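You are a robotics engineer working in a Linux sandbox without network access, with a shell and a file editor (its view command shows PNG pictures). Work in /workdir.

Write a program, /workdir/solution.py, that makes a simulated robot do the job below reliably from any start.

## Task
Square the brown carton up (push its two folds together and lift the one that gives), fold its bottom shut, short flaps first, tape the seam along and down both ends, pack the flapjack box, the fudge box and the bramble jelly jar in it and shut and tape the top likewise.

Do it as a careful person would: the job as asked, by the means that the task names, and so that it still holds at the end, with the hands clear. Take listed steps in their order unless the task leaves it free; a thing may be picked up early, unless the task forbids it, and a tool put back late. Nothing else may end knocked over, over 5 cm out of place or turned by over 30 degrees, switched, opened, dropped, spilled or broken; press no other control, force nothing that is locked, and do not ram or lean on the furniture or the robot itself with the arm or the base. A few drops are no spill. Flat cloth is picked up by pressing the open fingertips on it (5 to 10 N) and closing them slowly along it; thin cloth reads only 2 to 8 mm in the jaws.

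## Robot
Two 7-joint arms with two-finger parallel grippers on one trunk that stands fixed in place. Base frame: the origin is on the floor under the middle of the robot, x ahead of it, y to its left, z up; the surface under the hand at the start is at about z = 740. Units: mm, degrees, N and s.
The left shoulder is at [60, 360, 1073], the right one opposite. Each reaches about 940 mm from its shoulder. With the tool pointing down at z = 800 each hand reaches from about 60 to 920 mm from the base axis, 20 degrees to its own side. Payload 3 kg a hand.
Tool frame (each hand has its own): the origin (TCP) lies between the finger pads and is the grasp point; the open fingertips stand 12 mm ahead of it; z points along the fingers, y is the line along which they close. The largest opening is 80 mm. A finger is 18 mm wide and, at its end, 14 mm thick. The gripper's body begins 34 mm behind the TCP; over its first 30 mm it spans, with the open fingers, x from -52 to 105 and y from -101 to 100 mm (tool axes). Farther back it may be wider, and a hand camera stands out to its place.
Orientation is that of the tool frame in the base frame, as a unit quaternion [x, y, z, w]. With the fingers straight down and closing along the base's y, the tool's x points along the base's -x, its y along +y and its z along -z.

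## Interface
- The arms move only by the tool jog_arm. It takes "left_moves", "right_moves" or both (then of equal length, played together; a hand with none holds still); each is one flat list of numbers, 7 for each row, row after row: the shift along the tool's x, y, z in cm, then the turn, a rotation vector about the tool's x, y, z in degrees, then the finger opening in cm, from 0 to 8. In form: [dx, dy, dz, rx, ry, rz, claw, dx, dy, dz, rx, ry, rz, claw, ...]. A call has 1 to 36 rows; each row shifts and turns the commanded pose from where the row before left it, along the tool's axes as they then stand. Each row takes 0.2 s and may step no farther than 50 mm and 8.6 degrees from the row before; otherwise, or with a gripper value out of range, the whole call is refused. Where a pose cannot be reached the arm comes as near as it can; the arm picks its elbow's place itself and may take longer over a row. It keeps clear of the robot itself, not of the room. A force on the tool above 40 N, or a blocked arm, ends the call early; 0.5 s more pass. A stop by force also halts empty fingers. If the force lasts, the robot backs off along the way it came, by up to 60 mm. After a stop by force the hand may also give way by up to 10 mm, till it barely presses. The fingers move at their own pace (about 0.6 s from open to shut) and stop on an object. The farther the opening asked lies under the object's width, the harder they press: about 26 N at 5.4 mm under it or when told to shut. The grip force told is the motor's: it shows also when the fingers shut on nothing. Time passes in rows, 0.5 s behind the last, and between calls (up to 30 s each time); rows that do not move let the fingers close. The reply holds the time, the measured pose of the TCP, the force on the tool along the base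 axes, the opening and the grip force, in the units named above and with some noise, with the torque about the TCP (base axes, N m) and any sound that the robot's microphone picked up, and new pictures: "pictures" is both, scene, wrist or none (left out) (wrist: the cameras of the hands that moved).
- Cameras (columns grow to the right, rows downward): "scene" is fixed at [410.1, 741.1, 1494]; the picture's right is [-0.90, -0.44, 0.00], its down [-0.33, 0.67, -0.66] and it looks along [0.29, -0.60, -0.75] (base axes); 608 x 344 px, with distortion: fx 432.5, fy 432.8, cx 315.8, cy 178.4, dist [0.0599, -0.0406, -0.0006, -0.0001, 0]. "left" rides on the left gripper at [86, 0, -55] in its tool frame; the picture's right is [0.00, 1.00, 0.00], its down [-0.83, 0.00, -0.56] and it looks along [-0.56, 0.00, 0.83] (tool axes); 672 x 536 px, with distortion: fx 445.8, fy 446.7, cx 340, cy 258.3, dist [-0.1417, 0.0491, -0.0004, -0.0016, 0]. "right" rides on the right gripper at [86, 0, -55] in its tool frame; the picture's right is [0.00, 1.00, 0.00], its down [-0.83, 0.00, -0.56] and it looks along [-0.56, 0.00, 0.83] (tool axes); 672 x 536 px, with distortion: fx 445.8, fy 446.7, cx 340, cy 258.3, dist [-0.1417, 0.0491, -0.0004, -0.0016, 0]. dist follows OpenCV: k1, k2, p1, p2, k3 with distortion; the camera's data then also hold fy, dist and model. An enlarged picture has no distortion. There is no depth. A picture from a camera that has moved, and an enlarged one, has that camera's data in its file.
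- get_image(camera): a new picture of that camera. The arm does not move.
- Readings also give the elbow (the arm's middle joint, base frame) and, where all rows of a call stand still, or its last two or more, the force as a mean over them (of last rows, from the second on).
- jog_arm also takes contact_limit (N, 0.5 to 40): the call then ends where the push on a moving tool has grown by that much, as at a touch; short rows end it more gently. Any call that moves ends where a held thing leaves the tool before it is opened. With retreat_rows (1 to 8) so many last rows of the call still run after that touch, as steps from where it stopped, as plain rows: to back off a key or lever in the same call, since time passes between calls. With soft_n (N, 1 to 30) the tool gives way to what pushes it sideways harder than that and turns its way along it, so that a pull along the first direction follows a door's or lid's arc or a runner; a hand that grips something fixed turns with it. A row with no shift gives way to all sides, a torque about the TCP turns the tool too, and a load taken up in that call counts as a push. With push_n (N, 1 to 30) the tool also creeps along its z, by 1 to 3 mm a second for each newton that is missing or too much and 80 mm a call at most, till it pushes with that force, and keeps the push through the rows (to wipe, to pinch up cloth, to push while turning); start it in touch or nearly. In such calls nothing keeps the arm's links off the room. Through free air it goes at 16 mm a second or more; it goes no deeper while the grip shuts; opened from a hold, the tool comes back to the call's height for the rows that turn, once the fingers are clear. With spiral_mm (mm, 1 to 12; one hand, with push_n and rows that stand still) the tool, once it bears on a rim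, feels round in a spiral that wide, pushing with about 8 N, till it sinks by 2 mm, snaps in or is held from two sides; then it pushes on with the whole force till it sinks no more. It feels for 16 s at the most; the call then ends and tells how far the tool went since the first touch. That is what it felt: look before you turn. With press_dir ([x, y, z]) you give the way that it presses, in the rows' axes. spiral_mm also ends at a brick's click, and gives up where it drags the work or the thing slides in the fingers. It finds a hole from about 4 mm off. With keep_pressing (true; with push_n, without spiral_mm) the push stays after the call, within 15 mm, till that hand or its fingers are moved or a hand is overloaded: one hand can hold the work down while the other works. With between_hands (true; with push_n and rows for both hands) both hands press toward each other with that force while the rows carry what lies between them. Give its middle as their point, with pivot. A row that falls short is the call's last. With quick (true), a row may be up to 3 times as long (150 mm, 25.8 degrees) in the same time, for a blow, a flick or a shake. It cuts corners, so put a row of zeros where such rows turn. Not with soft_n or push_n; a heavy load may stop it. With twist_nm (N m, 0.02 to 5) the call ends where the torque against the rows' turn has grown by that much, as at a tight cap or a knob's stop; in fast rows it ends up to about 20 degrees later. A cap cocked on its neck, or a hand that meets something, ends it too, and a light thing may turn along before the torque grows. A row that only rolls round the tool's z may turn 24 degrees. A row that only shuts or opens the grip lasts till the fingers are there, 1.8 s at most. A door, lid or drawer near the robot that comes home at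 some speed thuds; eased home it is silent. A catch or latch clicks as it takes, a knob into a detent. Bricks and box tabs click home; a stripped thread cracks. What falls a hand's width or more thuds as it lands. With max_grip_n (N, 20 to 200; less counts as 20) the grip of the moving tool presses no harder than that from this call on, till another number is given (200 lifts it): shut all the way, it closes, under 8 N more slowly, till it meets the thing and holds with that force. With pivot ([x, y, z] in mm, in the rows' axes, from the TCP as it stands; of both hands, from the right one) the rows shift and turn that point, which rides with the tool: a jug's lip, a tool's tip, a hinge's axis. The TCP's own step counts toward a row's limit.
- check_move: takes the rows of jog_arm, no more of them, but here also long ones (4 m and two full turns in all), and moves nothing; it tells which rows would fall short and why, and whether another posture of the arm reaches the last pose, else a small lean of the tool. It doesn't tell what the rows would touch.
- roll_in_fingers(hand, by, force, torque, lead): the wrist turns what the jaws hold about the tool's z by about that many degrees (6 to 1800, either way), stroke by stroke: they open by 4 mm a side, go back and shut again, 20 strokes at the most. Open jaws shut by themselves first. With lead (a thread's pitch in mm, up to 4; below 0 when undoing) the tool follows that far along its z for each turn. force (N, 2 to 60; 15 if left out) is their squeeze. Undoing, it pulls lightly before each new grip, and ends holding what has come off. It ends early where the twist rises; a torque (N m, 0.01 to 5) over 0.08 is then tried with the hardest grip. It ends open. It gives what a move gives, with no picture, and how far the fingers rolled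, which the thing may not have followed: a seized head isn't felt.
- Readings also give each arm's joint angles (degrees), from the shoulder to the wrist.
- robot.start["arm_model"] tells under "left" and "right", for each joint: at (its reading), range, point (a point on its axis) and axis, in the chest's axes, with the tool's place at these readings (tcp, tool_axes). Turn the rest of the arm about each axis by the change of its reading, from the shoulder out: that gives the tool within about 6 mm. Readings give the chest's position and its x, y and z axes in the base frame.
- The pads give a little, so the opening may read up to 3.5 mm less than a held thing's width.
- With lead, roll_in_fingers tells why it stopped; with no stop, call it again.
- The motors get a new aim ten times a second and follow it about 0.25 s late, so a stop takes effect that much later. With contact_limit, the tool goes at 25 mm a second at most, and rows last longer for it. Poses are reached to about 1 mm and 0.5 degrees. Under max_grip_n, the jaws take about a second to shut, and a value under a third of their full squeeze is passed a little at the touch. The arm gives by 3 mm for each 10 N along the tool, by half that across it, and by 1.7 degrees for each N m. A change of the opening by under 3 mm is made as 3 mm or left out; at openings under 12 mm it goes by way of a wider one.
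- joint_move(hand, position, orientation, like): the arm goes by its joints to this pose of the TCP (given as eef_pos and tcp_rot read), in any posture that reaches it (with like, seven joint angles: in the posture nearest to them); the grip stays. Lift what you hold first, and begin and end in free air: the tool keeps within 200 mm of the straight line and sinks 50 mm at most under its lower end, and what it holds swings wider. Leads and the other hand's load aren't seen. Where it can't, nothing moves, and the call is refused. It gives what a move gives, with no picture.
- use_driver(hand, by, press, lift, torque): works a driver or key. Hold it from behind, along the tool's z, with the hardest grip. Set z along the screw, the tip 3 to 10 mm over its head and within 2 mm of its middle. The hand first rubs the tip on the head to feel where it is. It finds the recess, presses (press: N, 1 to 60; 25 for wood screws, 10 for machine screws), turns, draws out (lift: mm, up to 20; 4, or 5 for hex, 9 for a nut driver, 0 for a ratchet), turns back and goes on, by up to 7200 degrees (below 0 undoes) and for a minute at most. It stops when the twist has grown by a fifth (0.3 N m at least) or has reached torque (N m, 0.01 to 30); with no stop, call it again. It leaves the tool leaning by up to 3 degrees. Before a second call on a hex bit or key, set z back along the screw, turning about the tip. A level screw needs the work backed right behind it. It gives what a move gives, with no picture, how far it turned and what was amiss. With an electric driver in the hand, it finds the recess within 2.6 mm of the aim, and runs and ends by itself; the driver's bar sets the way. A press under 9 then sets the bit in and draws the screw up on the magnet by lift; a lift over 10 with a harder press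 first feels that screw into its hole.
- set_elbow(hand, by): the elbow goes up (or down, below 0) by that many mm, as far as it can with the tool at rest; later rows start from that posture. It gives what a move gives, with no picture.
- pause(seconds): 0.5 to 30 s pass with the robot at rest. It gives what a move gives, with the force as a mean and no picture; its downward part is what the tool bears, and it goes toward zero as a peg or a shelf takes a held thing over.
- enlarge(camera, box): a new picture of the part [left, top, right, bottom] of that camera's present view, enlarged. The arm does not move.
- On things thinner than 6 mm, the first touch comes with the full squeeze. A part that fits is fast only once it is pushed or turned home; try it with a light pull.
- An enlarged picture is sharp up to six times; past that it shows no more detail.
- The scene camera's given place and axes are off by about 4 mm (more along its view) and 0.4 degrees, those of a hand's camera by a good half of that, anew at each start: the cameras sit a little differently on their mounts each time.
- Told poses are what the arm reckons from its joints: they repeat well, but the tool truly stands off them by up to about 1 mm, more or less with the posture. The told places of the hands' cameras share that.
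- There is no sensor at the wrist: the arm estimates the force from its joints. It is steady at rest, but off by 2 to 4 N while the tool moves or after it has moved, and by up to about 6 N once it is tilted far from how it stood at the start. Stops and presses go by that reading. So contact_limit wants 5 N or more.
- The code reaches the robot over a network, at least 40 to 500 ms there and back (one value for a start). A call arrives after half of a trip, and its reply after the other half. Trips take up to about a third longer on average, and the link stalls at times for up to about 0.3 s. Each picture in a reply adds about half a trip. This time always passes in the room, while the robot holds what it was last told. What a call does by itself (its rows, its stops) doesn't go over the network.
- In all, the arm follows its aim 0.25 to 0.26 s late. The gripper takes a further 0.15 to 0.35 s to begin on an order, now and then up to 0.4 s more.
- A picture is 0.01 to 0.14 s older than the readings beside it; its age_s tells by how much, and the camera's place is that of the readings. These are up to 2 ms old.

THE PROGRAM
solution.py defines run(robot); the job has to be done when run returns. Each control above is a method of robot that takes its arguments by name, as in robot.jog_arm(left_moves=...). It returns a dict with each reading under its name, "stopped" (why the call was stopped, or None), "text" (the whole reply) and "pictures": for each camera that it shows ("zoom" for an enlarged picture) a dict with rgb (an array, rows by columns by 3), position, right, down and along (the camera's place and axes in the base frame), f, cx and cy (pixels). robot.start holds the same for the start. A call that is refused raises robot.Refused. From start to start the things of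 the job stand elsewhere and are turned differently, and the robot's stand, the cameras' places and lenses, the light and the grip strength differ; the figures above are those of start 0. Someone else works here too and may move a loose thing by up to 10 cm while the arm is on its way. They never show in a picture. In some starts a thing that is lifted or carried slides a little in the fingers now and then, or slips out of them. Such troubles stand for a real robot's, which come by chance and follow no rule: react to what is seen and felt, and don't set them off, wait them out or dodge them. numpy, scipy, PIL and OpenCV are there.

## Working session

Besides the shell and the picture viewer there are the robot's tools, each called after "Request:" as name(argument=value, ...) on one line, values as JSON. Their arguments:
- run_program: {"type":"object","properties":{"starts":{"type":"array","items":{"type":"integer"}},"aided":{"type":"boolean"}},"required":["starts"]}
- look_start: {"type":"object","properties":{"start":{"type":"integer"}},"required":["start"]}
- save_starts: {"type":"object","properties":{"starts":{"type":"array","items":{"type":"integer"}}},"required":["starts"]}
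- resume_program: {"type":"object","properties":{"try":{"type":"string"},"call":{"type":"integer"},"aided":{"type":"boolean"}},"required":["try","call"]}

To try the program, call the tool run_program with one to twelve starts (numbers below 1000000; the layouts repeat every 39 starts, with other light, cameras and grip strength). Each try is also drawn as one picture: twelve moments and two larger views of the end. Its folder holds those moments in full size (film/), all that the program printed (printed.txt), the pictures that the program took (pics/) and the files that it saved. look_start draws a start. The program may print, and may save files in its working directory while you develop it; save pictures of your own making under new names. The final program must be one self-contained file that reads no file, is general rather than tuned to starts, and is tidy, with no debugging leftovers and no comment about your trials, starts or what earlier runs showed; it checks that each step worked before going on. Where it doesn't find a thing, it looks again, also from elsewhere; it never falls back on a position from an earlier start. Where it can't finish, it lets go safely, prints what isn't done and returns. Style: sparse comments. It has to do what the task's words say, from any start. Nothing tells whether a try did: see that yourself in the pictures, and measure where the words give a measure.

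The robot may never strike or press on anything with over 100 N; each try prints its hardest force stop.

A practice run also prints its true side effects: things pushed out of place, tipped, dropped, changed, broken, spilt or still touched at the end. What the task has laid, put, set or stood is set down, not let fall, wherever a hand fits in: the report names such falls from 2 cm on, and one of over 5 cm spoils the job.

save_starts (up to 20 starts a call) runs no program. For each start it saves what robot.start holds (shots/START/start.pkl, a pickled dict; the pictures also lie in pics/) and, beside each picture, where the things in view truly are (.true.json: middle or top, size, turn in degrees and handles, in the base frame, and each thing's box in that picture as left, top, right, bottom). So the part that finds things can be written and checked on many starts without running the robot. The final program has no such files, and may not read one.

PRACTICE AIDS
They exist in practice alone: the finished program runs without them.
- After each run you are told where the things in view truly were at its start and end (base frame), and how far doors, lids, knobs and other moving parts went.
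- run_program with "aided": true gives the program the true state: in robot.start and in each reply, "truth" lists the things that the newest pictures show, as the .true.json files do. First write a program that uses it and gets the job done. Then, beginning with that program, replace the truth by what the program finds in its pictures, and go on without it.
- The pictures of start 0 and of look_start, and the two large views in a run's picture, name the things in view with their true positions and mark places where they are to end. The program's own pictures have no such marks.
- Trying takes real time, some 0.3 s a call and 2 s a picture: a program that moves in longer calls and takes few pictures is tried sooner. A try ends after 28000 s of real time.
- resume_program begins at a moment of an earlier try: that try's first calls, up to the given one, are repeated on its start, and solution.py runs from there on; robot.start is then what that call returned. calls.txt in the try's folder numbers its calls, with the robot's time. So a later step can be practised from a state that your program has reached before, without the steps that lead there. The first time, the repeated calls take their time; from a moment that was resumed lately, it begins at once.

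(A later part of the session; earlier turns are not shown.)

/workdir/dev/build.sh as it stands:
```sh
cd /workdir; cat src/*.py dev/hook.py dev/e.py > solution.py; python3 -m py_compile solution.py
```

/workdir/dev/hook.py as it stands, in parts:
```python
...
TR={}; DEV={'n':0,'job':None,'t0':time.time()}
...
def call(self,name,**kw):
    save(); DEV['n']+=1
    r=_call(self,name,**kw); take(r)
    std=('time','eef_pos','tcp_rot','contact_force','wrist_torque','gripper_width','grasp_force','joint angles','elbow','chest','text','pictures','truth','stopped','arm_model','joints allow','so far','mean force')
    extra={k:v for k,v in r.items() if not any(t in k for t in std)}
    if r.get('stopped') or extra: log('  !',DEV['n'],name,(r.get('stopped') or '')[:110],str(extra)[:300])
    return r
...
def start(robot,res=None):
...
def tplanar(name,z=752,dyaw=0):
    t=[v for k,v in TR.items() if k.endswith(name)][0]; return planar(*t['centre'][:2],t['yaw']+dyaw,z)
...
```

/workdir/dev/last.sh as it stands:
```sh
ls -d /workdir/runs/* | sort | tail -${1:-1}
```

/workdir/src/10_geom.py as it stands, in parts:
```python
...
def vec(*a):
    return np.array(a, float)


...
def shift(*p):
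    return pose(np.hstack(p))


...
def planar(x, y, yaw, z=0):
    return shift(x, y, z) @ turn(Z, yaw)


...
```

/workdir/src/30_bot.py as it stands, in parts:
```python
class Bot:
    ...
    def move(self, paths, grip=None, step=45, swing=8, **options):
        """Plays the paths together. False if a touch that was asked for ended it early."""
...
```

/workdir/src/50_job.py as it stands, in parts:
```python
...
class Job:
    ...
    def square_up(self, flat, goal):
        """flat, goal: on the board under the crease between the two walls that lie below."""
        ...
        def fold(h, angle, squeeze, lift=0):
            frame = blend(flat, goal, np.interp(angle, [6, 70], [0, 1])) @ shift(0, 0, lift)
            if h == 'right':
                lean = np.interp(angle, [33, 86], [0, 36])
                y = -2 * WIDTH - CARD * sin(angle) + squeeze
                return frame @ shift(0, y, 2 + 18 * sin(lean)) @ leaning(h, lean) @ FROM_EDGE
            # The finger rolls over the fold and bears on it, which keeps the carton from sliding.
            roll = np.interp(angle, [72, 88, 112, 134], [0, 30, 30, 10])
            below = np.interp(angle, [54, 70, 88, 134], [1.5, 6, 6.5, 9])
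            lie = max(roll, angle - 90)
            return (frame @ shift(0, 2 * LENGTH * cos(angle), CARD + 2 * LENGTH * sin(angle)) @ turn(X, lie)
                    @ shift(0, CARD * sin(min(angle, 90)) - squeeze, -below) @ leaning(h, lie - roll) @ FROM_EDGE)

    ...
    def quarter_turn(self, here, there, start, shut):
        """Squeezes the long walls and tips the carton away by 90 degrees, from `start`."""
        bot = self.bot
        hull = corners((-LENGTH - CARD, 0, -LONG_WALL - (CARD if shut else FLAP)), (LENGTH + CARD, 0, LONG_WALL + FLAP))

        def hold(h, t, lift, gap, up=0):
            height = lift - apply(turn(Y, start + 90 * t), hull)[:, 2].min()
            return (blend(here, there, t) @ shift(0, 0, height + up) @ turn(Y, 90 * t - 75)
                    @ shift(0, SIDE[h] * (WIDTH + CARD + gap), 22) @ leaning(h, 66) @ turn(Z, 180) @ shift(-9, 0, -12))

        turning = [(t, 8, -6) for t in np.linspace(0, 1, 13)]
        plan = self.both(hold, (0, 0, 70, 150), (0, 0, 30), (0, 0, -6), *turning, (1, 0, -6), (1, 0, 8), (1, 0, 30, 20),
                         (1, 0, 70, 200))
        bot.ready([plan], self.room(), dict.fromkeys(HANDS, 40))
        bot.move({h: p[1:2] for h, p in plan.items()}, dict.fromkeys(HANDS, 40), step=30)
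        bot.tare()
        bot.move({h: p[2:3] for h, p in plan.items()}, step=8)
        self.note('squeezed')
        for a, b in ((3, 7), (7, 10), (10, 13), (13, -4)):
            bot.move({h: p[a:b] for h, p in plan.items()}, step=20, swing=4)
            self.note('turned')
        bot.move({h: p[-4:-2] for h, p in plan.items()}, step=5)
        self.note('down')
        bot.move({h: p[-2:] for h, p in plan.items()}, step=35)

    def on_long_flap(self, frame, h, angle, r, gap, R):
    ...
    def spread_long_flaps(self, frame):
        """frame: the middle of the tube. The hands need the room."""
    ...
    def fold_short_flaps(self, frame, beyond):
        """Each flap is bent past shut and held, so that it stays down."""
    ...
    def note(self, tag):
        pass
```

```bash
cd /workdir; D=$(sh dev/last.sh); echo $D; cat $D/log.txt | cut -c1-220
```

```text
/workdir/runs/022_start4
14 55s start l e(2,7,0) F(0,11,1) r e(1,-5,0) F(3,-10,0) | br(-27,83,118) ba(-22,-80,119) 91.0 90 lw=90
15 56s -3 0 l e(2,7,2) F(-1,13,8) r e(1,-5,3) F(0,-11,7) | br(-27,83,118) ba(-22,-80,119) 91.0 90 lw=90
     ['(-119,81,118)', '(64,86,118)'] (0,28,10,133,118,70,-61) (16,28,-1,132,125,72,-60) 40.0 39.8 []
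16 57s -8 0 l e(2,7,2) F(-1,12,6) r e(1,-6,2) F(0,-10,9) | br(-27,83,118) ba(-22,-80,119) 91.0 90 lw=90
     ['(-118,80,118)', '(64,86,118)'] (0,28,10,133,118,71,-62) (16,29,-1,132,125,72,-60) 40.3 39.6 []
17 58s -14 0 l e(2,7,2) F(-3,13,8) r e(1,-6,2) F(-1,-11,8) | br(-26,83,118) ba(-22,-80,119) 92.0 90 lw=90
     ['(-118,81,118)', '(65,86,118)'] (0,30,10,133,118,71,-62) (16,30,-1,131,126,73,-61) 39.4 39.5 []
18 58s 0 0 l e(2,6,-1) F(0,11,-1) r e(1,-6,-1) F(0,-10,-1) | br(-26,83,129) ba(-21,-81,129) 106.0 90 lw=90
     ['(-118,80,129)', '(65,86,129)'] (0,28,10,134,118,70,-61) (16,28,0,132,126,72,-60) 39.5 39.5 []
19 60s 60 0 l e(2,7,-2) F(0,11,-2) r e(1,-5,-1) F(3,-10,-1) | br(-26,83,188) ba(-21,-80,189) 116.0 90 lw=90
     ['(-118,80,189)', '(65,86,188)'] (-1,18,11,137,117,68,-55) (16,19,0,135,124,68,-54) 39.5 39.6 []
20 61s 60 12 l e(2,6,-1) F(1,10,-2) r e(1,-6,-1) F(2,-9,-1) | br(-24,83,189) ba(-19,-81,188) 178.0 91 lw=90
     ['(-113,80,208)', '(65,86,171)'] (0,16,11,136,114,63,-40) (16,17,1,134,120,62,-40) 39.6 39.7 []
21 63s 60 18 l e(2,6,-1) F(1,11,-1) r e(1,-6,-1) F(1,-9,-1) | br(-23,83,189) ba(-17,-80,187) 179.0 91 lw=90
     ['(-109,80,217)', '(64,86,160)'] (0,16,11,135,111,61,-32) (16,16,1,133,117,60,-32) 39.6 39.8 []
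22 64s 60 21 l e(2,6,-1) F(0,11,-2) r e(1,-6,-1) F(4,-7,0) | br(-22,83,189) ba(-17,-81,186) 179.0 91 lw=90
     ['(-107,80,222)', '(63,86,156)'] (0,15,11,135,110,60,-28) (16,16,1,133,116,59,-28) 39.7 39.8 []
23 64s 60 24 l e(2,6,-1) F(0,11,-2) r e(1,-6,-1) F(2,-10,-2) | br(-21,83,189) ba(-17,-81,186) 179.0 91 lw=90
     ['(-105,80,226)', '(62,86,151)'] (0,15,11,134,108,59,-24) (16,16,1,132,114,58,-24) 39.7 39.8 []
24 65s 60 27 l e(2,6,-1) F(0,11,-1) r e(2,-6,-2) F(2,-10,-1) | br(-21,83,189) ba(-15,-81,185) 179.0 91 lw=90
     ['(-102,79,230)', '(61,86,147)'] (0,15,11,134,106,59,-20) (16,16,1,132,113,57,-20) 39.7 39.8 []
25 66s 60 30 l e(2,6,-2) F(0,11,-2) r e(1,-6,-1) F(0,-8,-1) | br(-20,83,188) ba(-16,-81,185) 179.0 91 lw=90
     ['(-99,80,234)', '(59,86,142)'] (0,15,11,133,105,58,-16) (16,16,1,131,111,57,-16) 39.7 39.8 []
26 67s 60 33 l e(2,3,-1) F(0,2,-2) r e(1,-2,0) F(2,0,-1) | br(-57,75,153) ba(-73,-84,119) -88.0 83 lw=70
     ['(-148,85,151)', '(34,65,155)'] (1,15,12,133,104,57,-12) (16,16,1,131,109,56,-12) 40.0 40.0 []
27 68s 60 36 l e(1,2,-1) F(1,2,0) r e(0,-1,-1) F(2,-1,0) | br(-63,74,158) ba(-81,-83,118) -96.0 82 lw=67
     ['(-154,84,158)', '(27,64,158)'] (1,15,12,132,102,57,-8) (16,16,1,130,108,56,-8) 40.0 40.0 []
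28 69s 60 40 l e(1,2,-1) F(0,2,-1) r e(0,-1,0) F(1,0,2) | br(-66,74,157) ba(-81,-84,118) -96.0 82 lw=67
     ['(-157,83,157)', '(25,65,157)'] (1,15,12,131,99,57,-2) (16,16,1,129,105,56,-2) 40.0 40.0 []
29 70s 60 45 l e(2,2,-1) F(0,2,-1) r e(1,-1,0) F(2,0,0) | br(-68,73,154) ba(-82,-86,117) -95.0 81 lw=68
     ['(-159,81,154)', '(23,65,154)'] (1,15,11,130,96,57,4) (16,16,1,128,102,56,5) 40.0 40.0 []
time: 69.9
left_eef_pos: [586.7, 117.0, 948.6]
left_tcp_rot: [-0.475, 0.672, -0.524, -0.218]
left_contact_force: [1.2, 3.0, 0.4]
left_wrist_torque: [-0.09, -0.18, -0.19]
left_gripper_width: 40.0
left_grasp_force: 0.1
left_joint angles: [0.7, 15.2, 11.4, 130.4, 96.3, 56.7, 4.5]
left_elbow: [220.9, 342.1, 1356.9]
right_eef_pos: [585.9, -70.0, 949.4]
right_tcp_rot: [0.474, 0.673, 0.524, -0.219]
right_contact_force: [3.3, -5.1, -0.4]
right_wrist_torque: [0.22, 0.04, 0.28]
right_gripper_width: 40.0
right_grasp_force: 0.1
right_joint angles: [16.1, 16.4, 1.4, 128.2, 101.9, 55.7, 5.2]
right_elbow: [221.0, -311.8, 1352.9]
left joints allow a turn about the tool's z of: [210.0, -110.0]
right joints allow a turn about the tool's z of: [110.0, -210.0]
chest position: [-0.3, -0.3, 1072.8]
chest axes: [[1.0, 0.0, -0.0001], [0.0, 1.0, 0.0], [0.0001, 0.0, 1.0]]
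end call 29 real 139 s
```

```bash
cd /workdir
python3 - <<'EOF'
s=open('src/50_job.py').read()
s=s.replace("""            roll = np.interp(angle, [72, 88, 112, 134], [0, 30, 30, 10])
            below = np.interp(angle, [54, 70, 88, 134], [1.5, 6, 6.5, 9])""","""            roll = np.interp(angle, [66, 88, 100, 134], [0, 42, 36, 10])
            below = np.interp(angle, [48, 64, 88, 134], [1.5, 6, 7, 7])""")
s=s.replace("""        for a, b in ((3, 7), (7, 10), (10, 13), (13, -4)):
            bot.move({h: p[a:b] for h, p in plan.items()}, step=20, swing=4)
            self.note('turned')
""","""        for a, b in ((3, 7), (7, 10), (10, 13), (13, -4)):
            if getattr(self, 'between', 0):
                bot.move({h: p[a:b] for h, p in plan.items()}, step=20, swing=4, between_hands=True, push_n=12)
            else:
                bot.move({h: p[a:b] for h, p in plan.items()}, step=20, swing=4)
            self.note('turned')
""")
open('src/50_job.py','w').write(s)
EOF
cat > dev/e.py <<'EOF'
def experiment(robot):
    j=start(robot); b=j.bot
    j.board=tplanar('packing board',dyaw=90)
    flat=tplanar('brown carton',dyaw=90)@shift(0,-115,0)
    goal=j.board@shift(-10,80,0)
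    j.square_up(flat,goal)
    j.station=j.board@planar(-10,0,-8)
    j.between=DEV.get('start') in (13,30)
    for k in range(3):
        here=goal@shift(0,-80,0)
        if not hasattr(robot,'gap'):
            f,bk=vec(*TR['brown carton']['centre']),vec(*TR['back wall']['centre'])
            d=vec(*TR['front top flap']['centre'])-TR['front bottom flap']['centre']
            here=planar(*(f+bk)[:2]/2,np.degrees(np.arctan2(d[1],d[0])),752)
        j.quarter_turn(here,j.station,90,False)
        j.note('standing')
        b.call('get_image',camera='scene')
        if hasattr(robot,'gap') or TR['front bottom flap']['centre'][2]>752+200: break
    else: return
    F=j.station@shift(0,0,130.5)
    j.spread_long_flaps(F)
    j.fold_short_flaps(F,133)
    j.note('done')
EOF
sh dev/build.sh; for n in 30 1 11 13 19; do echo == $n; python3 dev/dry.py $n | grep -v '^[0-9]' | cut -c1-150; done
```

```text
== 30
    ready 0 [0.52] [None, array([ 57.,  27., -41., 114.,  24.,  47., -87.])]
    ready 0 [0.31] [None, array([ 25.,   8., -18., 135., 113.,  69., -41.])]
    ready 0 [1.0] [array([  5.,  13.,  17., 104.,  16.,  60., -84.]), array([ 32.,  11.,  -5., 107.,  20.,  53., -66.])]
    ready 0 [0.66] [array([ 95., -40., -59., 151., -68.,  31., -16.]), None]
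  ?? call 32 arm gap 23 bad 0
  ?? call 41 arm gap 24 bad 0
end call 44 real 4 s

== 1
    ready 0 [0.66] [None, array([ 56.,  23., -40., 118.,  21.,  45., -87.])]
    ready 0 [0.31] [None, array([ 17.,   6., -12., 137., 111.,  70., -42.])]
    ready 0 [1.0] [array([ 10.,  12.,  14., 105.,  17.,  59., -82.]), array([ 27.,   8.,  -0., 112.,  19.,  52., -67.])]
    ready 0 [0.69] [array([ 98., -40., -59., 150., -69.,  32., -13.]), None]
  ?? call 32 arm gap 24 bad 0
end call 44 real 3 s

== 11
    ready 0 [0.72] [None, array([ 52.,  22., -37., 118.,  19.,  45., -86.])]
    ready 0 [0.31] [None, array([ 17.,   6., -13., 137., 110.,  70., -41.])]
    ready 0 [1.0] [array([  7.,  13.,  19., 104.,  15.,  59., -81.]), array([ 20.,   8.,   6., 112.,  18.,  52., -66.])]
    ready 0 [0.72] [array([-75.,  45., 117., 149., -75.,  38.,  -9.]), None]
end call 44 real 4 s

== 13
    ready 0 [0.67] [None, array([ 52.,  35., -37., 101.,  25.,  53., -86.])]
    ready 0 [0.31] [None, array([ 26.,  15., -17., 125., 115.,  68., -38.])]
    ready 0 [1.0] [array([  6.,  19.,  13.,  95.,  15.,  64., -86.]), array([ 30.,  20.,  -4.,  94.,  19.,  57., -64.])]
    ready 1 [0.0, 0.81] [None, array([ 33.,  -1.,  13., 131., -34.,  21., -12.])]
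end call 44 real 5 s

== 19
    ready 0 [0.41] [None, array([ 58.,  28., -40., 112.,  24.,  48., -85.])]
    ready 0 [0.31] [None, array([ 30.,   9., -20., 134., 115.,  68., -41.])]
    ready 0 [0.9] [array([ 23.,  12.,  -4., 105.,  21.,  62., -89.]), array([ 35.,  13.,  -7., 105.,  20.,  53., -64.])]
    ready 0 [0.66] [array([ 93., -44., -59., 152., -69.,  32., -19.]), None]
  ?? call 32 arm gap 23 bad 0
end call 44 real 4 s
```

Request:
run_program(starts=[1,11,13,30], aided=true)

```text
start 1: the program ran to its end; ended at 141 s after 44 calls; force stops 0; side effects: none; picture: runs/023_start1/film.png
truly, at the start (base frame, mm): brown carton middle [620.0, 108.0, 754.0], turned -90.0 degrees; flapjack box middle [620.0, 368.0, 772.0], turned 131.0 degrees; brown carton inside top [576.0, 107.0, 835.0], turned -90.0 degrees; fudge box middle [513.0, 354.0, 770.0], turned -106.0 degrees; bramble jelly jar middle [755.0, 349.0, 783.0], turned -71.0 degrees; brown carton back bottom flap middle [530.0, -53.0, 763.0], turned to 0.0 degrees (shut 90.0, open 0.0); brown carton back wall middle [622.0, -52.0, 763.0], turned to 178.0 degrees (shut 90.0, open 0.0); brown carton front bottom flap middle [529.0, 107.0, 754.0], turned to 0.0 degrees (shut 90.0, open 0.0); packing board middle [621.0, 8.0, 746.0], turned -90.0 degrees; brown carton left bottom flap middle [533.0, 142.0, 760.0], turned to 0.0 degrees (shut 90.0, open 0.0); brown carton back top flap middle [713.0, -51.0, 763.0], turned to 0.0 degrees (shut 90.0, open 0.0); brown carton left wall middle [620.0, 143.0, 760.0], turned to 2.0 degrees (shut 90.0, open 0.0); blue tape gun middle [627.0, -295.0, 781.0], turned 5.0 degrees; brown carton front top flap middle [712.0, 108.0,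 754.0], turned to 0.0 degrees (shut 90.0, open 0.0); brown carton left top flap middle [708.0, 144.0, 760.0], turned to 0.0 degrees (shut 90.0, open 0.0); fruit bowl middle [350.0, 789.0, 817.0], turned 180.0 degrees
truly, at the end (base frame, mm): brown carton middle [616.0, 152.0, 754.0], turned -91.0 degrees; flapjack box middle [620.0, 368.0, 772.0], turned 131.0 degrees; brown carton inside top [571.0, 153.0, 835.0], turned -91.0 degrees; fudge box middle [513.0, 354.0, 770.0], turned -106.0 degrees; bramble jelly jar middle [755.0, 349.0, 783.0], turned -71.0 degrees; brown carton back bottom flap middle [523.0, -4.0, 785.0], turned to -0.1 degrees (shut 90.0, open 0.0); brown carton back top flap middle [706.0, -6.0, 785.0], turned to -0.0 degrees (shut 90.0, open 0.0); brown carton back wall middle [615.0, -5.0, 785.0], turned to 170.1 degrees (shut 90.0, open 0.0); brown carton left bottom flap middle [529.0, 190.0, 771.0], turned to 0.5 degrees (shut 90.0, open 0.0); brown carton front bottom flap middle [525.0, 153.0, 754.0], turned to 0.1 degrees (shut 90.0, open 0.0); packing board middle [621.0, 8.0, 746.0], turned -90.0 degrees; brown carton left wall middle [616.0, 189.0, 771.0], turned to 9.9 degrees (shut 90.0, open 0.0); brown carton front top flap middle [707.0, 151.0, 754.0], turned to 0.0 degrees (shut 90.0, open 0.0); brown carton left top flap middle [704.0, 188.0, 771.0], turned to 0.2 degrees (shut 90.0, open 0.0); blue tape gun middle [627.0, -295.0, 781.0], turned 5.0 degrees
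truly, parts that move: brown carton back bottom flap turns from 90 (shut) to 0 (open) degrees: 0 at the start, -0.1 to 0 on the way, -0.1 at the end; brown carton back wall turns from 90 (shut) to 0 (open) degrees: 178 at the start, 89.4 to 178 on the way, 170.1 at the end; brown carton front bottom flap turns from 90 (shut) to 0 (open) degrees: 0 at the start, 0 to 0.1 on the way, 0.1 at the end; brown carton left bottom flap turns from 90 (shut) to 0 (open) degrees: 0 at the start, 0 to 0.5 on the way, 0.5 at the end; brown carton back top flap turns from 90 (shut) to 0 (open) degrees: 0 at the start, 0 to 0 on the way, -0 at the end; brown carton left wall turns from 90 (shut) to 0 (open) degrees: 2 at the start, 2 to 90.6 on the way, 9.9 at the end; brown carton front top flap turns from 90 (shut) to 0 (open) degrees: 0 at the start, 0 to 0 on the way, 0 at the end; brown carton left top flap turns from 90 (shut) to 0 (open) degrees: 0 at the start, 0 to 0.2 on the way, 0.2 at the end

start 11: the program ran to its end; ended at 140 s after 44 calls; force stops 0; side effects: none; picture: runs/023_start11/film.png
truly, at the start (base frame, mm): brown carton middle [622.0, 102.0, 754.0], turned -90.0 degrees; flapjack box middle [533.0, 375.0, 772.0], turned 178.0 degrees; brown carton inside top [577.0, 101.0, 835.0], turned -90.0 degrees; fudge box middle [526.0, 273.0, 770.0], turned 31.0 degrees; bramble jelly jar middle [686.0, 319.0, 783.0], turned -177.0 degrees; brown carton back wall middle [622.0, -58.0, 763.0], turned to 178.0 degrees (shut 90.0, open 0.0); brown carton back top flap middle [713.0, -58.0, 763.0], turned to 0.0 degrees (shut 90.0, open 0.0); brown carton back bottom flap middle [531.0, -58.0, 763.0], turned to 0.0 degrees (shut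 90.0, open 0.0); blue tape gun middle [626.0, -301.0, 781.0], turned 5.0 degrees; packing board middle [622.0, 2.0, 746.0], turned -90.0 degrees; fruit bowl middle [350.0, 789.0, 817.0], turned 180.0 degrees; brown carton front top flap middle [713.0, 102.0, 754.0], turned to 0.0 degrees (shut 90.0, open 0.0); brown carton front bottom flap middle [531.0, 101.0, 754.0], turned to 0.0 degrees (shut 90.0, open 0.0); brown carton left wall middle [622.0, 137.0, 760.0], turned to 2.0 degrees (shut 90.0, open 0.0); brown carton left bottom flap middle [534.0, 137.0, 760.0], turned to 0.0 degrees (shut 90.0, open 0.0); brown carton left top flap middle [709.0, 137.0, 760.0], turned to 0.0 degrees (shut 90.0, open 0.0)
truly, at the end (base frame, mm): brown carton middle [611.0, 118.0, 754.0], turned -90.0 degrees; flapjack box middle [533.0, 375.0, 772.0], turned 178.0 degrees; brown carton inside top [566.0, 118.0, 835.0], turned -90.0 degrees; fudge box middle [526.0, 274.0, 770.0], turned 31.0 degrees; bramble jelly jar middle [686.0, 319.0, 783.0], turned -177.0 degrees; brown carton back bottom flap middle [519.0, -41.0, 768.0], turned to -0.8 degrees (shut 90.0, open 0.0); brown carton front bottom flap middle [519.0, 118.0, 754.0], turned to 0.4 degrees (shut 90.0, open 0.0); brown carton back top flap middle [702.0, -41.0, 768.0], turned to -0.9 degrees (shut 90.0, open 0.0); brown carton back wall middle [611.0, -41.0, 767.0], turned to 176.6 degrees (shut 90.0, open 0.0); brown carton left bottom flap middle [523.0, 154.0, 763.0], turned to -0.3 degrees (shut 90.0, open 0.0); packing board middle [622.0, 2.0, 746.0], turned -90.0 degrees; brown carton left wall middle [611.0, 154.0, 762.0], turned to 3.4 degrees (shut 90.0, open 0.0); brown carton front top flap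 middle [702.0, 118.0, 754.0], turned to 1.0 degrees (shut 90.0, open 0.0); brown carton left top flap middle [698.0, 154.0, 763.0], turned to -0.9 degrees (shut 90.0, open 0.0); blue tape gun middle [626.0, -301.0, 781.0], turned 5.0 degrees; carton leaflet middle [968.0, 202.0, 873.0], turned -88.0 degrees
truly, parts that move: brown carton back wall turns from 90 (shut) to 0 (open) degrees: 178 at the start, 89.4 to 178 on the way, 176.6 at the end; brown carton back top flap turns from 90 (shut) to 0 (open) degrees: 0 at the start, -0.9 to 0 on the way, -0.9 at the end; brown carton back bottom flap turns from 90 (shut) to 0 (open) degrees: 0 at the start, -0.8 to 0 on the way, -0.8 at the end; brown carton front top flap turns from 90 (shut) to 0 (open) degrees: 0 at the start, 0 to 1 on the way, 1 at the end; brown carton front bottom flap turns from 90 (shut) to 0 (open) degrees: 0 at the start, 0 to 1.2 on the way, 0.4 at the end; brown carton left wall turns from 90 (shut) to 0 (open) degrees: 2 at the start, 2 to 90.6 on the way, 3.4 at the end; brown carton left bottom flap turns from 90 (shut) to 0 (open) degrees: 0 at the start, -0.3 to 0 on the way, -0.3 at the end; brown carton left top flap turns from 90 (shut) to 0 (open) degrees: 0 at the start, -0.9 to 0 on the way, -0.9 at the end

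start 13: the program ran to its end; ended at 143 s after 44 calls; force stops 0; side effects: none; picture: runs/023_start13/film.png
truly, at the start (base frame, mm): brown carton middle [679.0, 151.0, 754.0], turned -90.0 degrees; flapjack box middle [609.0, 433.0, 772.0], turned 30.0 degrees; brown carton inside top [634.0, 151.0, 835.0], turned -90.0 degrees; fudge box middle [561.0, 316.0, 770.0], turned -77.0 degrees; bramble jelly jar middle [809.0, 404.0, 783.0], turned 106.0 degrees; brown carton back bottom flap middle [588.0, -10.0, 763.0], turned to 0.0 degrees (shut 90.0, open 0.0); brown carton right bottom flap middle [593.0, -45.0, 757.0], turned to -0.0 degrees (shut 90.0, open 0.0); brown carton back wall middle [680.0, -9.0, 763.0], turned to 178.0 degrees (shut 90.0, open 0.0); packing board middle [679.0, 51.0, 746.0], turned -90.0 degrees; brown carton front bottom flap middle [587.0, 150.0, 754.0], turned to 0.0 degrees (shut 90.0, open 0.0); brown carton left bottom flap middle [591.0, 185.0, 760.0], turned to 0.0 degrees (shut 90.0, open 0.0); brown carton back top flap middle [771.0, -8.0, 763.0], turned to 0.0 degrees (shut 90.0, open 0.0); brown carton left wall middle [678.0, 186.0, 760.0], turned to 2.0 degrees (shut 90.0, open 0.0); brown carton front top flap middle [770.0, 151.0, 754.0], turned to 0.0 degrees (shut 90.0, open 0.0); brown carton left top flap middle [766.0, 187.0, 760.0], turned to 0.0 degrees (shut 90.0, open 0.0); blue tape gun middle [685.0, -252.0, 781.0], turned 5.0 degrees
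truly, at the end (base frame, mm): brown carton middle [666.0, 138.0, 754.0], turned -92.0 degrees; flapjack box middle [609.0, 433.0, 772.0], turned 30.0 degrees; brown carton inside top [622.0, 140.0, 835.0], turned -92.0 degrees; fudge box middle [561.0, 315.0, 770.0], turned -77.0 degrees; bramble jelly jar middle [809.0, 404.0, 783.0], turned 106.0 degrees; brown carton back bottom flap middle [569.0, -18.0, 769.0], turned to -1.0 degrees (shut 90.0, open 0.0); brown carton front bottom flap middle [575.0, 141.0, 754.0], turned to 0.6 degrees (shut 90.0, open 0.0); brown carton left bottom flap middle [580.0, 177.0, 764.0], turned to -0.8 degrees (shut 90.0, open 0.0); brown carton right bottom flap middle [571.0, -53.0, 760.0], turned to 0.6 degrees (shut 90.0, open 0.0); brown carton back wall middle [660.0, -22.0, 769.0], turned to 176.1 degrees (shut 90.0, open 0.0); brown carton back top flap middle [751.0, -25.0, 769.0], turned to -1.1 degrees (shut 90.0, open 0.0); brown carton left wall middle [668.0, 173.0, 763.0], turned to 3.9 degrees (shut 90.0, open 0.0); packing board middle [679.0, 51.0, 746.0], turned -90.0 degrees; brown carton front top flap middle [757.0, 134.0, 754.0], turned to 0.7 degrees (shut 90.0, open 0.0); brown carton left top flap middle [755.0, 170.0, 763.0], turned to -0.4 degrees (shut 90.0, open 0.0); carton leaflet middle [997.0, 219.0, 873.0], turned -99.0 degrees
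truly, parts that move: brown carton back bottom flap turns from 90 (shut) to 0 (open) degrees: 0 at the start, -3.3 to 0 on the way, -1 at the end; brown carton right bottom flap turns from 90 (shut) to 0 (open) degrees: -0 at the start, -0 to 0.6 on the way, 0.6 at the end; brown carton back wall turns from 90 (shut) to 0 (open) degrees: 178 at the start, 89.4 to 178 on the way, 176.1 at the end; brown carton front bottom flap turns from 90 (shut) to 0 (open) degrees: 0 at the start, 0 to 7.5 on the way, 0.6 at the end; brown carton left bottom flap turns from 90 (shut) to 0 (open) degrees: 0 at the start, -6.9 to 0 on the way, -0.8 at the end; brown carton back top flap turns from 90 (shut) to 0 (open) degrees: 0 at the start, -4.5 to 0 on the way, -1.1 at the end; brown carton left wall turns from 90 (shut) to 0 (open) degrees: 2 at the start, 2 to 90.6 on the way, 3.9 at the end; brown carton front top flap turns from 90 (shut) to 0 (open) degrees: 0 at the start, 0 to 0.8 on the way, 0.7 at the end

start 30: the program ran to its end; ended at 142 s after 44 calls; force stops 0; side effects: none; picture: runs/023_start30/film.png
truly, at the start (base frame, mm): brown carton middle [632.0, 126.0, 754.0], turned -90.0 degrees; flapjack box middle [642.0, 387.0, 772.0], turned 146.0 degrees; brown carton inside top [587.0, 126.0, 835.0], turned -90.0 degrees; fudge box middle [484.0, 296.0, 770.0], turned 45.0 degrees; bramble jelly jar middle [773.0, 326.0, 783.0], turned 125.0 degrees; brown carton back wall middle [632.0, -34.0, 763.0], turned to 178.0 degrees (shut 90.0, open 0.0); brown carton back bottom flap middle [541.0, -34.0, 763.0], turned to 0.0 degrees (shut 90.0, open 0.0); brown carton back top flap middle [723.0, -34.0, 763.0], turned to 0.0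 degrees (shut 90.0, open 0.0); packing board middle [632.0, 26.0, 746.0], turned -90.0 degrees; brown carton front bottom flap middle [541.0, 126.0, 754.0], turned to 0.0 degrees (shut 90.0, open 0.0); brown carton left wall middle [632.0, 161.0, 760.0], turned to 2.0 degrees (shut 90.0, open 0.0); brown carton front top flap middle [723.0, 126.0, 754.0], turned to 0.0 degrees (shut 90.0, open 0.0); brown carton left bottom flap middle [545.0, 161.0, 760.0], turned to 0.0 degrees (shut 90.0, open 0.0); brown carton left top flap middle [719.0, 161.0, 760.0], turned to 0.0 degrees (shut 90.0, open 0.0); blue tape gun middle [636.0, -277.0, 781.0], turned 5.0 degrees; apple middle [398.0, 754.0, 827.0], turned -160.0 degrees
truly, at the end (base frame, mm): brown carton middle [619.0, 155.0, 754.0], turned -89.0 degrees; flapjack box middle [642.0, 387.0, 772.0], turned 146.0 degrees; brown carton inside top [575.0, 154.0, 835.0], turned -89.0 degrees; fudge box middle [484.0, 296.0, 770.0], turned 45.0 degrees; bramble jelly jar middle [773.0, 326.0, 783.0], turned 125.0 degrees; brown carton back bottom flap middle [530.0, -6.0, 776.0], turned to 0.0 degrees (shut 90.0, open 0.0); brown carton back top flap middle [713.0, -3.0, 776.0], turned to -0.4 degrees (shut 90.0, open 0.0); brown carton back wall middle [622.0, -4.0, 776.0], turned to 173.5 degrees (shut 90.0, open 0.0); brown carton front bottom flap middle [528.0, 153.0, 754.0], turned to 0.9 degrees (shut 90.0, open 0.0); brown carton left bottom flap middle [531.0, 189.0, 767.0], turned to -1.0 degrees (shut 90.0, open 0.0); packing board middle [632.0, 26.0, 746.0], turned -90.0 degrees; brown carton left wall middle [619.0, 190.0, 767.0], turned to 6.5 degrees (shut 90.0, open 0.0); brown carton front top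 flap middle [711.0, 156.0, 754.0], turned to 0.6 degrees (shut 90.0, open 0.0); brown carton left top flap middle [706.0, 192.0, 767.0], turned to -0.1 degrees (shut 90.0, open 0.0); carton leaflet middle [960.0, 225.0, 873.0], turned -91.0 degrees; blue tape gun middle [636.0, -277.0, 781.0], turned 5.0 degrees
truly, parts that move: brown carton back wall turns from 90 (shut) to 0 (open) degrees: 178 at the start, 89.8 to 178 on the way, 173.5 at the end; brown carton back bottom flap turns from 90 (shut) to 0 (open) degrees: 0 at the start, 0 to 0 on the way, 0 at the end; brown carton back top flap turns from 90 (shut) to 0 (open) degrees: 0 at the start, -0.4 to 0 on the way, -0.4 at the end; brown carton front bottom flap turns from 90 (shut) to 0 (open) degrees: 0 at the start, 0 to 1.3 on the way, 0.9 at the end; brown carton left wall turns from 90 (shut) to 0 (open) degrees: 2 at the start, 2 to 90.2 on the way, 6.5 at the end; brown carton front top flap turns from 90 (shut) to 0 (open) degrees: 0 at the start, 0 to 1 on the way, 0.6 at the end; brown carton left bottom flap turns from 90 (shut) to 0 (open) degrees: 0 at the start, -1 to 0 on the way, -1 at the end; brown carton left top flap turns from 90 (shut) to 0 (open) degrees: 0 at the start, -0.1 to 0.1 on the way, -0.1 at the end
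```

```bash
cd /workdir; for D in runs/023*; do echo == $D; cut -c1-170 $D/log.txt | grep -v '^  File\|^    [a-z~^]\|get_image' ; done
```

```text
== runs/023_start1
4 12s lift l e(0,9,0) F(2,20,0) r e(0,-10,-2) F(-1,-21,2) | br(0,100,13) ba(1,-61,21) -90.0 6 lw=7
5 18s open l e(0,0,2) F(4,3,3) r e(0,0,0) F(2,-2,0) | br(-9,86,118) ba(-9,-77,132) -88.0 86 lw=91
  ! 6 jog_arm  {'heard': 'thud'}
6 21s alone l e(0,0,0) F(2,0,-1) r e(0,0,-1) F(4,0,2) | br(-9,130,2) ba(-9,-12,79) -90.0 0 lw=27
7 23s over l e(0,0,0) F(0,0,-1) r e(0,0,-1) F(2,1,2) | br(-9,130,2) ba(-9,-12,79) -90.0 0 lw=27
8 26s over l e(0,0,0) F(2,0,0) r e(0,0,-1) F(2,0,2) | br(-9,130,2) ba(-9,-12,79) -90.0 0 lw=27
10 45s rest l e(-1,0,0) F(2,-1,-1) r e(0,0,-1) F(1,0,3) | br(-9,130,2) ba(-9,-12,79) -90.0 0 lw=27
14 57s squeezed l e(0,0,0) F(-1,-2,0) r e(0,0,0) F(0,0,-1) | br(-5,144,2) ba(-6,-13,33) -91.0 0 lw=10
15 59s turned l e(0,0,0) F(0,-1,-2) r e(0,0,0) F(1,0,-2) | br(-5,144,2) ba(-6,-13,33) -91.0 0 lw=10
16 61s turned l e(0,0,0) F(-1,-2,-2) r e(0,-1,0) F(0,0,-3) | br(-5,144,2) ba(-6,-13,33) -91.0 0 lw=10
17 62s turned l e(0,0,0) F(1,-2,-2) r e(1,0,0) F(0,-1,0) | br(-5,144,2) ba(-6,-13,33) -91.0 0 lw=10
18 64s turned l e(0,0,0) F(-1,-1,-1) r e(0,0,1) F(1,-1,0) | br(-5,144,2) ba(-6,-13,33) -91.0 0 lw=10
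19 66s down l e(0,0,1) F(0,-3,-2) r e(0,0,0) F(-1,1,-1) | br(-5,144,2) ba(-6,-13,33) -91.0 0 lw=10
20 68s standing l e(0,0,1) F(0,-1,-1) r e(0,0,1) F(1,0,-1) | br(-5,144,2) ba(-6,-13,33) -91.0 0 lw=10
25 81s spread l e(0,1,0) F(1,1,0) r e(0,0,0) F(0,-1,-1) | br(-5,144,2) ba(-6,-13,33) -91.0 0 lw=10
26 83s spread l e(0,0,0) F(0,1,0) r e(0,0,0) F(0,-2,-1) | br(-5,144,2) ba(-6,-13,33) -91.0 0 lw=10
28 89s rest l e(0,0,1) F(0,3,-1) r e(0,-1,0) F(0,-1,-2) | br(-5,144,2) ba(-6,-13,33) -91.0 0 lw=10
32 100s short l e(0,0,0) F(0,0,-2) r e(0,0,0) F(1,0,-2) | br(-5,144,2) ba(-6,-13,33) -91.0 0 lw=10
33 102s short l e(0,0,0) F(0,0,-1) r e(-1,0,1) F(0,0,-1) | br(-5,144,2) ba(-6,-13,33) -91.0 0 lw=10
34 103s short l e(0,0,1) F(-1,0,-2) r e(0,0,0) F(0,-1,0) | br(-5,144,2) ba(-6,-13,33) -91.0 0 lw=10
35 104s short l e(0,0,0) F(-1,2,-1) r e(-1,0,0) F(0,1,-1) | br(-5,144,2) ba(-6,-13,33) -91.0 0 lw=10
36 106s held l e(0,0,0) F(-1,2,-1) r e(-1,0,0) F(0,1,-1) | br(-5,144,2) ba(-6,-13,33) -91.0 0 lw=10
37 108s rest l e(0,0,0) F(0,1,-1) r e(0,0,0) F(1,-2,-2) | br(-5,144,2) ba(-6,-13,33) -91.0 0 lw=10
39 118s held l e(0,0,0) F(1,0,-2) r e(-1,0,0) F(0,-2,-1) | br(-5,144,2) ba(-6,-13,33) -91.0 0 lw=10
40 120s rest l e(0,0,0) F(-1,0,-1) r e(0,0,-1) F(0,0,-1) | br(-5,144,2) ba(-6,-13,33) -91.0 0 lw=10
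42 137s held l e(0,0,0) F(0,0,-2) r e(0,0,-1) F(1,-2,-2) | br(-5,144,2) ba(-6,-13,33) -91.0 0 lw=10
43 139s rest l e(-1,0,0) F(0,1,-2) r e(-1,-1,0) F(0,0,-1) | br(-5,144,2) ba(-6,-13,33) -91.0 0 lw=10
44 141s done l e(-1,0,0) F(0,0,-2) r e(-1,0,0) F(0,0,-1) | br(-5,144,2) ba(-6,-13,33) -91.0 0 lw=10
end call 44 real 160 s
== runs/023_start11
4 13s lift l e(0,9,-2) F(0,20,-1) r e(1,-9,-2) F(-2,-20,0) | br(1,100,13) ba(1,-61,21) -90.0 6 lw=7
5 19s open l e(0,-1,2) F(0,3,4) r e(0,0,0) F(0,-3,-3) | br(-10,86,118) ba(-10,-77,132) -90.0 86 lw=91
6 22s alone l e(0,-1,-1) F(0,0,-1) r e(0,0,-1) F(0,-1,-1) | br(-9,122,20) ba(-12,-34,62) -91.0 9 fbf=1 lw=23
7 24s over l e(0,0,-1) F(0,2,-2) r e(0,0,-1) F(-1,-1,-2) | br(-9,122,20) ba(-12,-34,62) -91.0 9 fbf=1 lw=23
8 26s over l e(0,-1,-1) F(-1,2,-1) r e(0,0,-1) F(0,-1,-2) | br(-9,122,20) ba(-12,-34,62) -91.0 9 fbf=1 lw=23
10 46s rest l e(0,0,-1) F(-1,0,-1) r e(0,0,-1) F(0,0,-1) | br(-9,122,20) ba(-12,-34,62) -91.0 9 fbf=1 lw=23
14 57s squeezed l e(-1,0,0) F(-2,2,0) r e(0,0,0) F(0,1,1) | br(-11,116,2) ba(-11,-43,15) -90.0 0 lw=3
15 59s turned l e(0,-1,-1) F(-2,0,-3) r e(0,0,0) F(-1,0,1) | br(-11,116,2) ba(-11,-43,15) -90.0 0 lw=3
16 61s turned l e(-1,0,-1) F(-4,2,-2) r e(0,0,0) F(0,1,1) | br(-11,116,2) ba(-11,-43,15) -90.0 0 lw=3
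17 63s turned l e(0,0,0) F(-2,0,-1) r e(0,0,0) F(-1,0,2) | br(-11,116,2) ba(-11,-43,15) -90.0 0 lw=3
18 65s turned l e(-1,0,0) F(-3,1,0) r e(0,0,1) F(-1,0,0) | br(-11,116,2) ba(-11,-43,15) -90.0 0 lw=3
19 66s down l e(0,0,-1) F(-2,-1,-2) r e(0,0,0) F(0,1,0) | br(-11,116,2) ba(-11,-43,15) -90.0 0 lw=3
20 68s standing l e(-1,0,0) F(-4,2,-2) r e(0,0,0) F(-1,0,0) | br(-11,116,2) ba(-11,-43,15) -90.0 0 lw=3
25 82s spread l e(0,0,0) F(0,-1,1) r e(0,1,0) F(0,1,-1) | br(-11,116,2) ba(-11,-43,15) -90.0 0 lw=3
26 83s spread l e(0,0,0) F(0,0,2) r e(0,0,1) F(-1,0,-1) | br(-11,116,2) ba(-11,-43,15) -90.0 0 lw=3
28 89s rest l e(0,0,0) F(1,0,1) r e(0,0,0) F(-1,0,-2) | br(-11,116,2) ba(-11,-43,15) -90.0 0 lw=3
32 100s short l e(0,0,0) F(0,-1,0) r e(-1,0,1) F(0,1,1) | br(-11,116,2) ba(-11,-43,15) -90.0 0 lw=3
33 102s short l e(-1,0,0) F(0,-3,2) r e(-1,0,1) F(1,1,0) | br(-11,116,2) ba(-11,-43,15) -90.0 0 lw=3
34 103s short l e(0,-1,0) F(0,0,-1) r e(-1,0,0) F(1,1,0) | br(-11,116,2) ba(-11,-43,15) -90.0 0 lw=3
35 104s short l e(-1,0,0) F(3,-1,1) r e(0,0,0) F(-1,1,1) | br(-11,116,2) ba(-11,-43,15) -90.0 0 lw=3
36 106s held l e(0,0,0) F(2,-2,1) r e(0,0,0) F(-1,1,1) | br(-11,116,2) ba(-11,-43,15) -90.0 0 lw=3
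37 108s rest l e(0,0,0) F(1,0,-1) r e(-1,0,0) F(0,1,-1) | br(-11,116,2) ba(-11,-43,15) -90.0 0 lw=3
39 118s held l e(0,0,0) F(0,-1,0) r e(-1,0,0) F(0,0,0) | br(-11,116,2) ba(-11,-43,15) -90.0 0 lw=3
40 119s rest l e(0,0,-1) F(1,-1,-1) r e(0,0,0) F(0,0,0) | br(-11,116,2) ba(-11,-43,15) -90.0 0 lw=3
42 136s held l e(-1,0,0) F(2,-1,0) r e(0,0,0) F(1,2,-1) | br(-11,116,2) ba(-11,-43,15) -90.0 0 lw=3
43 138s rest l e(0,0,-1) F(0,-2,-3) r e(0,-1,0) F(0,2,0) | br(-11,116,2) ba(-11,-43,15) -90.0 0 lw=3
44 140s done l e(0,0,-1) F(0,-2,0) r e(-1,0,0) F(1,1,1) | br(-11,116,2) ba(-11,-43,15) -90.0 0 lw=3
end call 44 real 160 s
== runs/023_start13
4 12s lift l e(0,9,0) F(4,19,-2) r e(1,-9,-2) F(1,-18,-1) | br(0,100,14) ba(1,-61,22) -90.0 6 lw=8
5 18s open l e(0,-1,2) F(1,3,6) r e(0,0,0) F(2,0,-3) | br(-10,86,118) ba(-10,-77,131) -90.0 86 lw=91
6 21s alone l e(0,-1,0) F(0,1,-2) r e(0,0,-1) F(1,1,-2) | br(-9,130,21) ba(-11,-26,62) -91.0 10 fbf=1 lw=23
7 24s over l e(0,0,0) F(2,1,-2) r e(0,1,-1) F(2,0,-1) | br(-9,130,21) ba(-11,-26,62) -91.0 10 fbf=1 lw=23
8 26s over l e(0,-1,-1) F(2,2,-1) r e(0,1,-1) F(1,0,-2) | br(-9,130,21) ba(-11,-26,62) -91.0 10 fbf=1 lw=23
10 46s rest l e(0,-1,0) F(3,0,-3) r e(0,1,-1) F(1,0,-2) | br(-9,130,21) ba(-11,-26,62) -91.0 10 fbf=1 lw=23
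14 57s squeezed l e(0,-1,0) F(-1,0,-20) r e(0,0,0) F(1,0,-1) | br(-13,87,2) ba(-19,-73,17) -92.0 0 btf=-1 lw=4
15 60s turned l e(0,-28,0) F(-1,-1,-20) r e(1,28,0) F(0,0,-1) | br(-13,87,2) ba(-19,-73,17) -92.0 0 btf=-1 lw=4
16 61s turned l e(-2,-52,0) F(-2,1,-20) r e(2,51,0) F(-2,0,-1) | br(-13,87,2) ba(-19,-73,17) -92.0 0 btf=-1 lw=4
17 63s turned l e(-4,-68,0) F(0,0,-20) r e(5,68,0) F(-1,0,0) | br(-13,87,2) ba(-19,-73,17) -92.0 0 btf=-1 lw=4
18 65s turned l e(-7,-77,0) F(-1,10,-19) r e(11,77,0) F(-1,-9,2) | br(-13,87,2) ba(-19,-73,17) -92.0 0 btf=-1 lw=4
19 67s down l e(-8,-84,1) F(-1,-2,-20) r e(9,83,0) F(2,2,0) | br(-13,87,2) ba(-19,-73,17) -92.0 0 btf=-1 lw=4
20 69s standing l e(-10,-84,1) F(0,-2,-21) r e(9,82,0) F(0,1,0) | br(-13,87,2) ba(-19,-73,17) -92.0 0 btf=-1 lw=4
25 83s spread l e(0,0,0) F(0,-1,2) r e(0,0,1) F(-1,1,1) | br(-13,87,2) ba(-19,-73,17) -92.0 0 btf=-1 lw=4
26 85s spread l e(0,1,0) F(0,0,4) r e(0,0,0) F(0,0,0) | br(-13,87,2) ba(-19,-73,17) -92.0 0 btf=-1 lw=4
28 91s rest l e(-1,0,1) F(1,0,1) r e(0,0,0) F(1,-1,-1) | br(-13,87,2) ba(-19,-73,17) -92.0 0 btf=-1 lw=4
32 102s short l e(-1,0,1) F(1,0,-1) r e(-1,0,0) F(-2,0,0) | br(-13,87,2) ba(-19,-73,17) -92.0 0 btf=-1 lw=4
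33 103s short l e(-1,0,0) F(1,2,0) r e(0,0,0) F(0,0,-1) | br(-13,87,2) ba(-19,-73,17) -92.0 0 btf=-1 lw=4
34 105s short l e(-1,0,0) F(-1,2,0) r e(-1,1,0) F(-1,1,0) | br(-13,87,2) ba(-19,-73,17) -92.0 0 btf=-1 lw=4
35 106s short l e(0,0,0) F(-1,0,-1) r e(0,-1,0) F(0,0,0) | br(-13,87,2) ba(-19,-73,17) -92.0 0 btf=-1 lw=4
36 108s held l e(0,0,0) F(-1,0,-1) r e(0,-1,0) F(0,0,0) | br(-13,87,2) ba(-19,-73,17) -92.0 0 btf=-1 lw=4
37 110s rest l e(-1,1,0) F(0,0,0) r e(0,0,0) F(0,0,-1) | br(-13,87,2) ba(-19,-73,17) -92.0 0 btf=-1 lw=4
39 121s held l e(-1,0,0) F(-2,0,1) r e(0,0,0) F(0,-1,0) | br(-13,87,2) ba(-19,-73,17) -92.0 0 btf=-1 lw=4
40 122s rest l e(-1,0,0) F(-1,0,1) r e(-1,0,0) F(0,1,0) | br(-13,87,2) ba(-19,-73,17) -92.0 0 btf=-1 lw=4
42 140s held l e(-1,1,1) F(-1,0,-2) r e(0,0,0) F(0,0,0) | br(-13,87,2) ba(-19,-73,17) -92.0 0 btf=-1 lw=4
43 141s rest l e(-1,0,1) F(0,2,0) r e(0,0,0) F(1,0,-2) | br(-13,87,2) ba(-19,-73,17) -92.0 0 btf=-1 lw=4
44 143s done l e(-1,0,0) F(-1,3,-1) r e(0,0,-1) F(2,-1,-2) | br(-13,87,2) ba(-19,-73,17) -92.0 0 btf=-1 lw=4
end call 44 real 163 s
== runs/023_start30
4 12s lift l e(1,9,-1) F(0,18,-2) r e(0,-9,-2) F(-3,-20,3) | br(0,99,14) ba(-1,-61,22) -90.0 6 lw=7
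5 18s open l e(0,0,2) F(-1,2,4) r e(0,0,0) F(-2,-3,-2) | br(-11,86,118) ba(-11,-77,131) -90.0 86 lw=90
6 21s alone l e(0,0,-1) F(1,0,-1) r e(0,0,-1) F(-1,-2,-1) | br(-13,135,19) ba(-12,-21,62) -90.0 9 fbf=1 lw=23
7 23s over l e(0,0,-1) F(0,0,-1) r e(0,0,-1) F(-1,-2,0) | br(-13,135,19) ba(-12,-21,62) -90.0 9 fbf=1 lw=23
8 26s over l e(0,-1,-1) F(1,2,-1) r e(0,0,-1) F(-1,-2,0) | br(-13,135,19) ba(-12,-21,62) -90.0 9 fbf=1 lw=23
10 45s rest l e(0,0,-1) F(-1,-1,-3) r e(0,0,-1) F(-1,-2,1) | br(-13,135,19) ba(-12,-21,62) -90.0 9 fbf=1 lw=23
14 57s squeezed l e(0,0,0) F(0,0,-2) r e(1,0,0) F(0,1,-1) | br(-13,129,2) ba(-10,-30,24) -89.0 0 lw=6
15 59s turned l e(0,-23,-1) F(1,-1,-2) r e(0,24,0) F(1,1,1) | br(-13,129,2) ba(-10,-30,24) -89.0 0 lw=6
16 61s turned l e(-2,-43,-1) F(0,-1,0) r e(2,43,0) F(2,2,1) | br(-13,129,2) ba(-10,-30,24) -89.0 0 lw=6
17 63s turned l e(-5,-64,0) F(0,0,1) r e(5,64,0) F(-1,1,1) | br(-13,129,2) ba(-10,-30,24) -89.0 0 lw=6
18 65s turned l e(-7,-77,0) F(2,8,1) r e(10,77,0) F(-1,-5,0) | br(-13,129,2) ba(-10,-30,24) -89.0 0 lw=6
19 67s down l e(-9,-82,0) F(0,-3,1) r e(9,81,0) F(0,2,-1) | br(-13,129,2) ba(-10,-30,24) -89.0 0 lw=6
20 69s standing l e(-10,-82,1) F(0,-2,0) r e(9,82,0) F(1,2,-1) | br(-13,129,2) ba(-10,-30,24) -89.0 0 lw=6
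25 82s spread l e(0,0,0) F(-1,-1,1) r e(0,0,0) F(2,1,1) | br(-13,129,2) ba(-10,-30,24) -89.0 0 lw=6
26 84s spread l e(0,0,0) F(0,-1,1) r e(0,0,0) F(2,-1,1) | br(-13,129,2) ba(-10,-30,24) -89.0 0 lw=6
28 90s rest l e(0,0,0) F(0,-1,-1) r e(-1,0,0) F(3,0,-1) | br(-13,129,2) ba(-10,-30,24) -89.0 0 lw=6
32 102s short l e(-1,0,0) F(-2,1,-1) r e(-1,0,1) F(0,2,0) | br(-13,129,2) ba(-10,-30,24) -89.0 0 lw=6
33 103s short l e(0,0,0) F(-1,1,1) r e(-1,0,0) F(-2,1,-1) | br(-13,129,2) ba(-10,-30,24) -89.0 0 lw=6
34 105s short l e(0,0,0) F(-2,2,0) r e(-1,1,1) F(-2,1,-1) | br(-13,129,2) ba(-10,-30,24) -89.0 0 lw=6
35 106s short l e(0,0,0) F(-1,0,-1) r e(-1,0,1) F(-1,0,-1) | br(-13,129,2) ba(-10,-30,24) -89.0 0 lw=6
36 108s held l e(0,0,0) F(-1,0,0) r e(-1,0,0) F(-1,0,-1) | br(-13,129,2) ba(-10,-30,24) -89.0 0 lw=6
37 110s rest l e(1,0,0) F(-2,0,-2) r e(0,0,0) F(-2,2,-1) | br(-13,129,2) ba(-10,-30,24) -89.0 0 lw=6
39 120s held l e(0,-1,0) F(-2,0,0) r e(-1,0,1) F(0,2,-2) | br(-13,129,2) ba(-10,-30,24) -89.0 0 lw=6
40 122s rest l e(0,0,0) F(-2,2,-2) r e(0,0,1) F(-1,1,-3) | br(-13,129,2) ba(-10,-30,24) -89.0 0 lw=6
42 139s held l e(0,0,0) F(-1,1,0) r e(-1,0,0) F(-2,3,-2) | br(-13,129,2) ba(-10,-30,24) -89.0 0 lw=6
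43 141s rest l e(0,-1,-1) F(0,1,-1) r e(0,-1,0) F(-1,0,-1) | br(-13,129,2) ba(-10,-30,24) -89.0 0 lw=6
44 142s done l e(0,1,0) F(-2,0,0) r e(-1,0,1) F(-1,1,0) | br(-13,129,2) ba(-10,-30,24) -89.0 0 lw=6
end call 44 real 161 s
```

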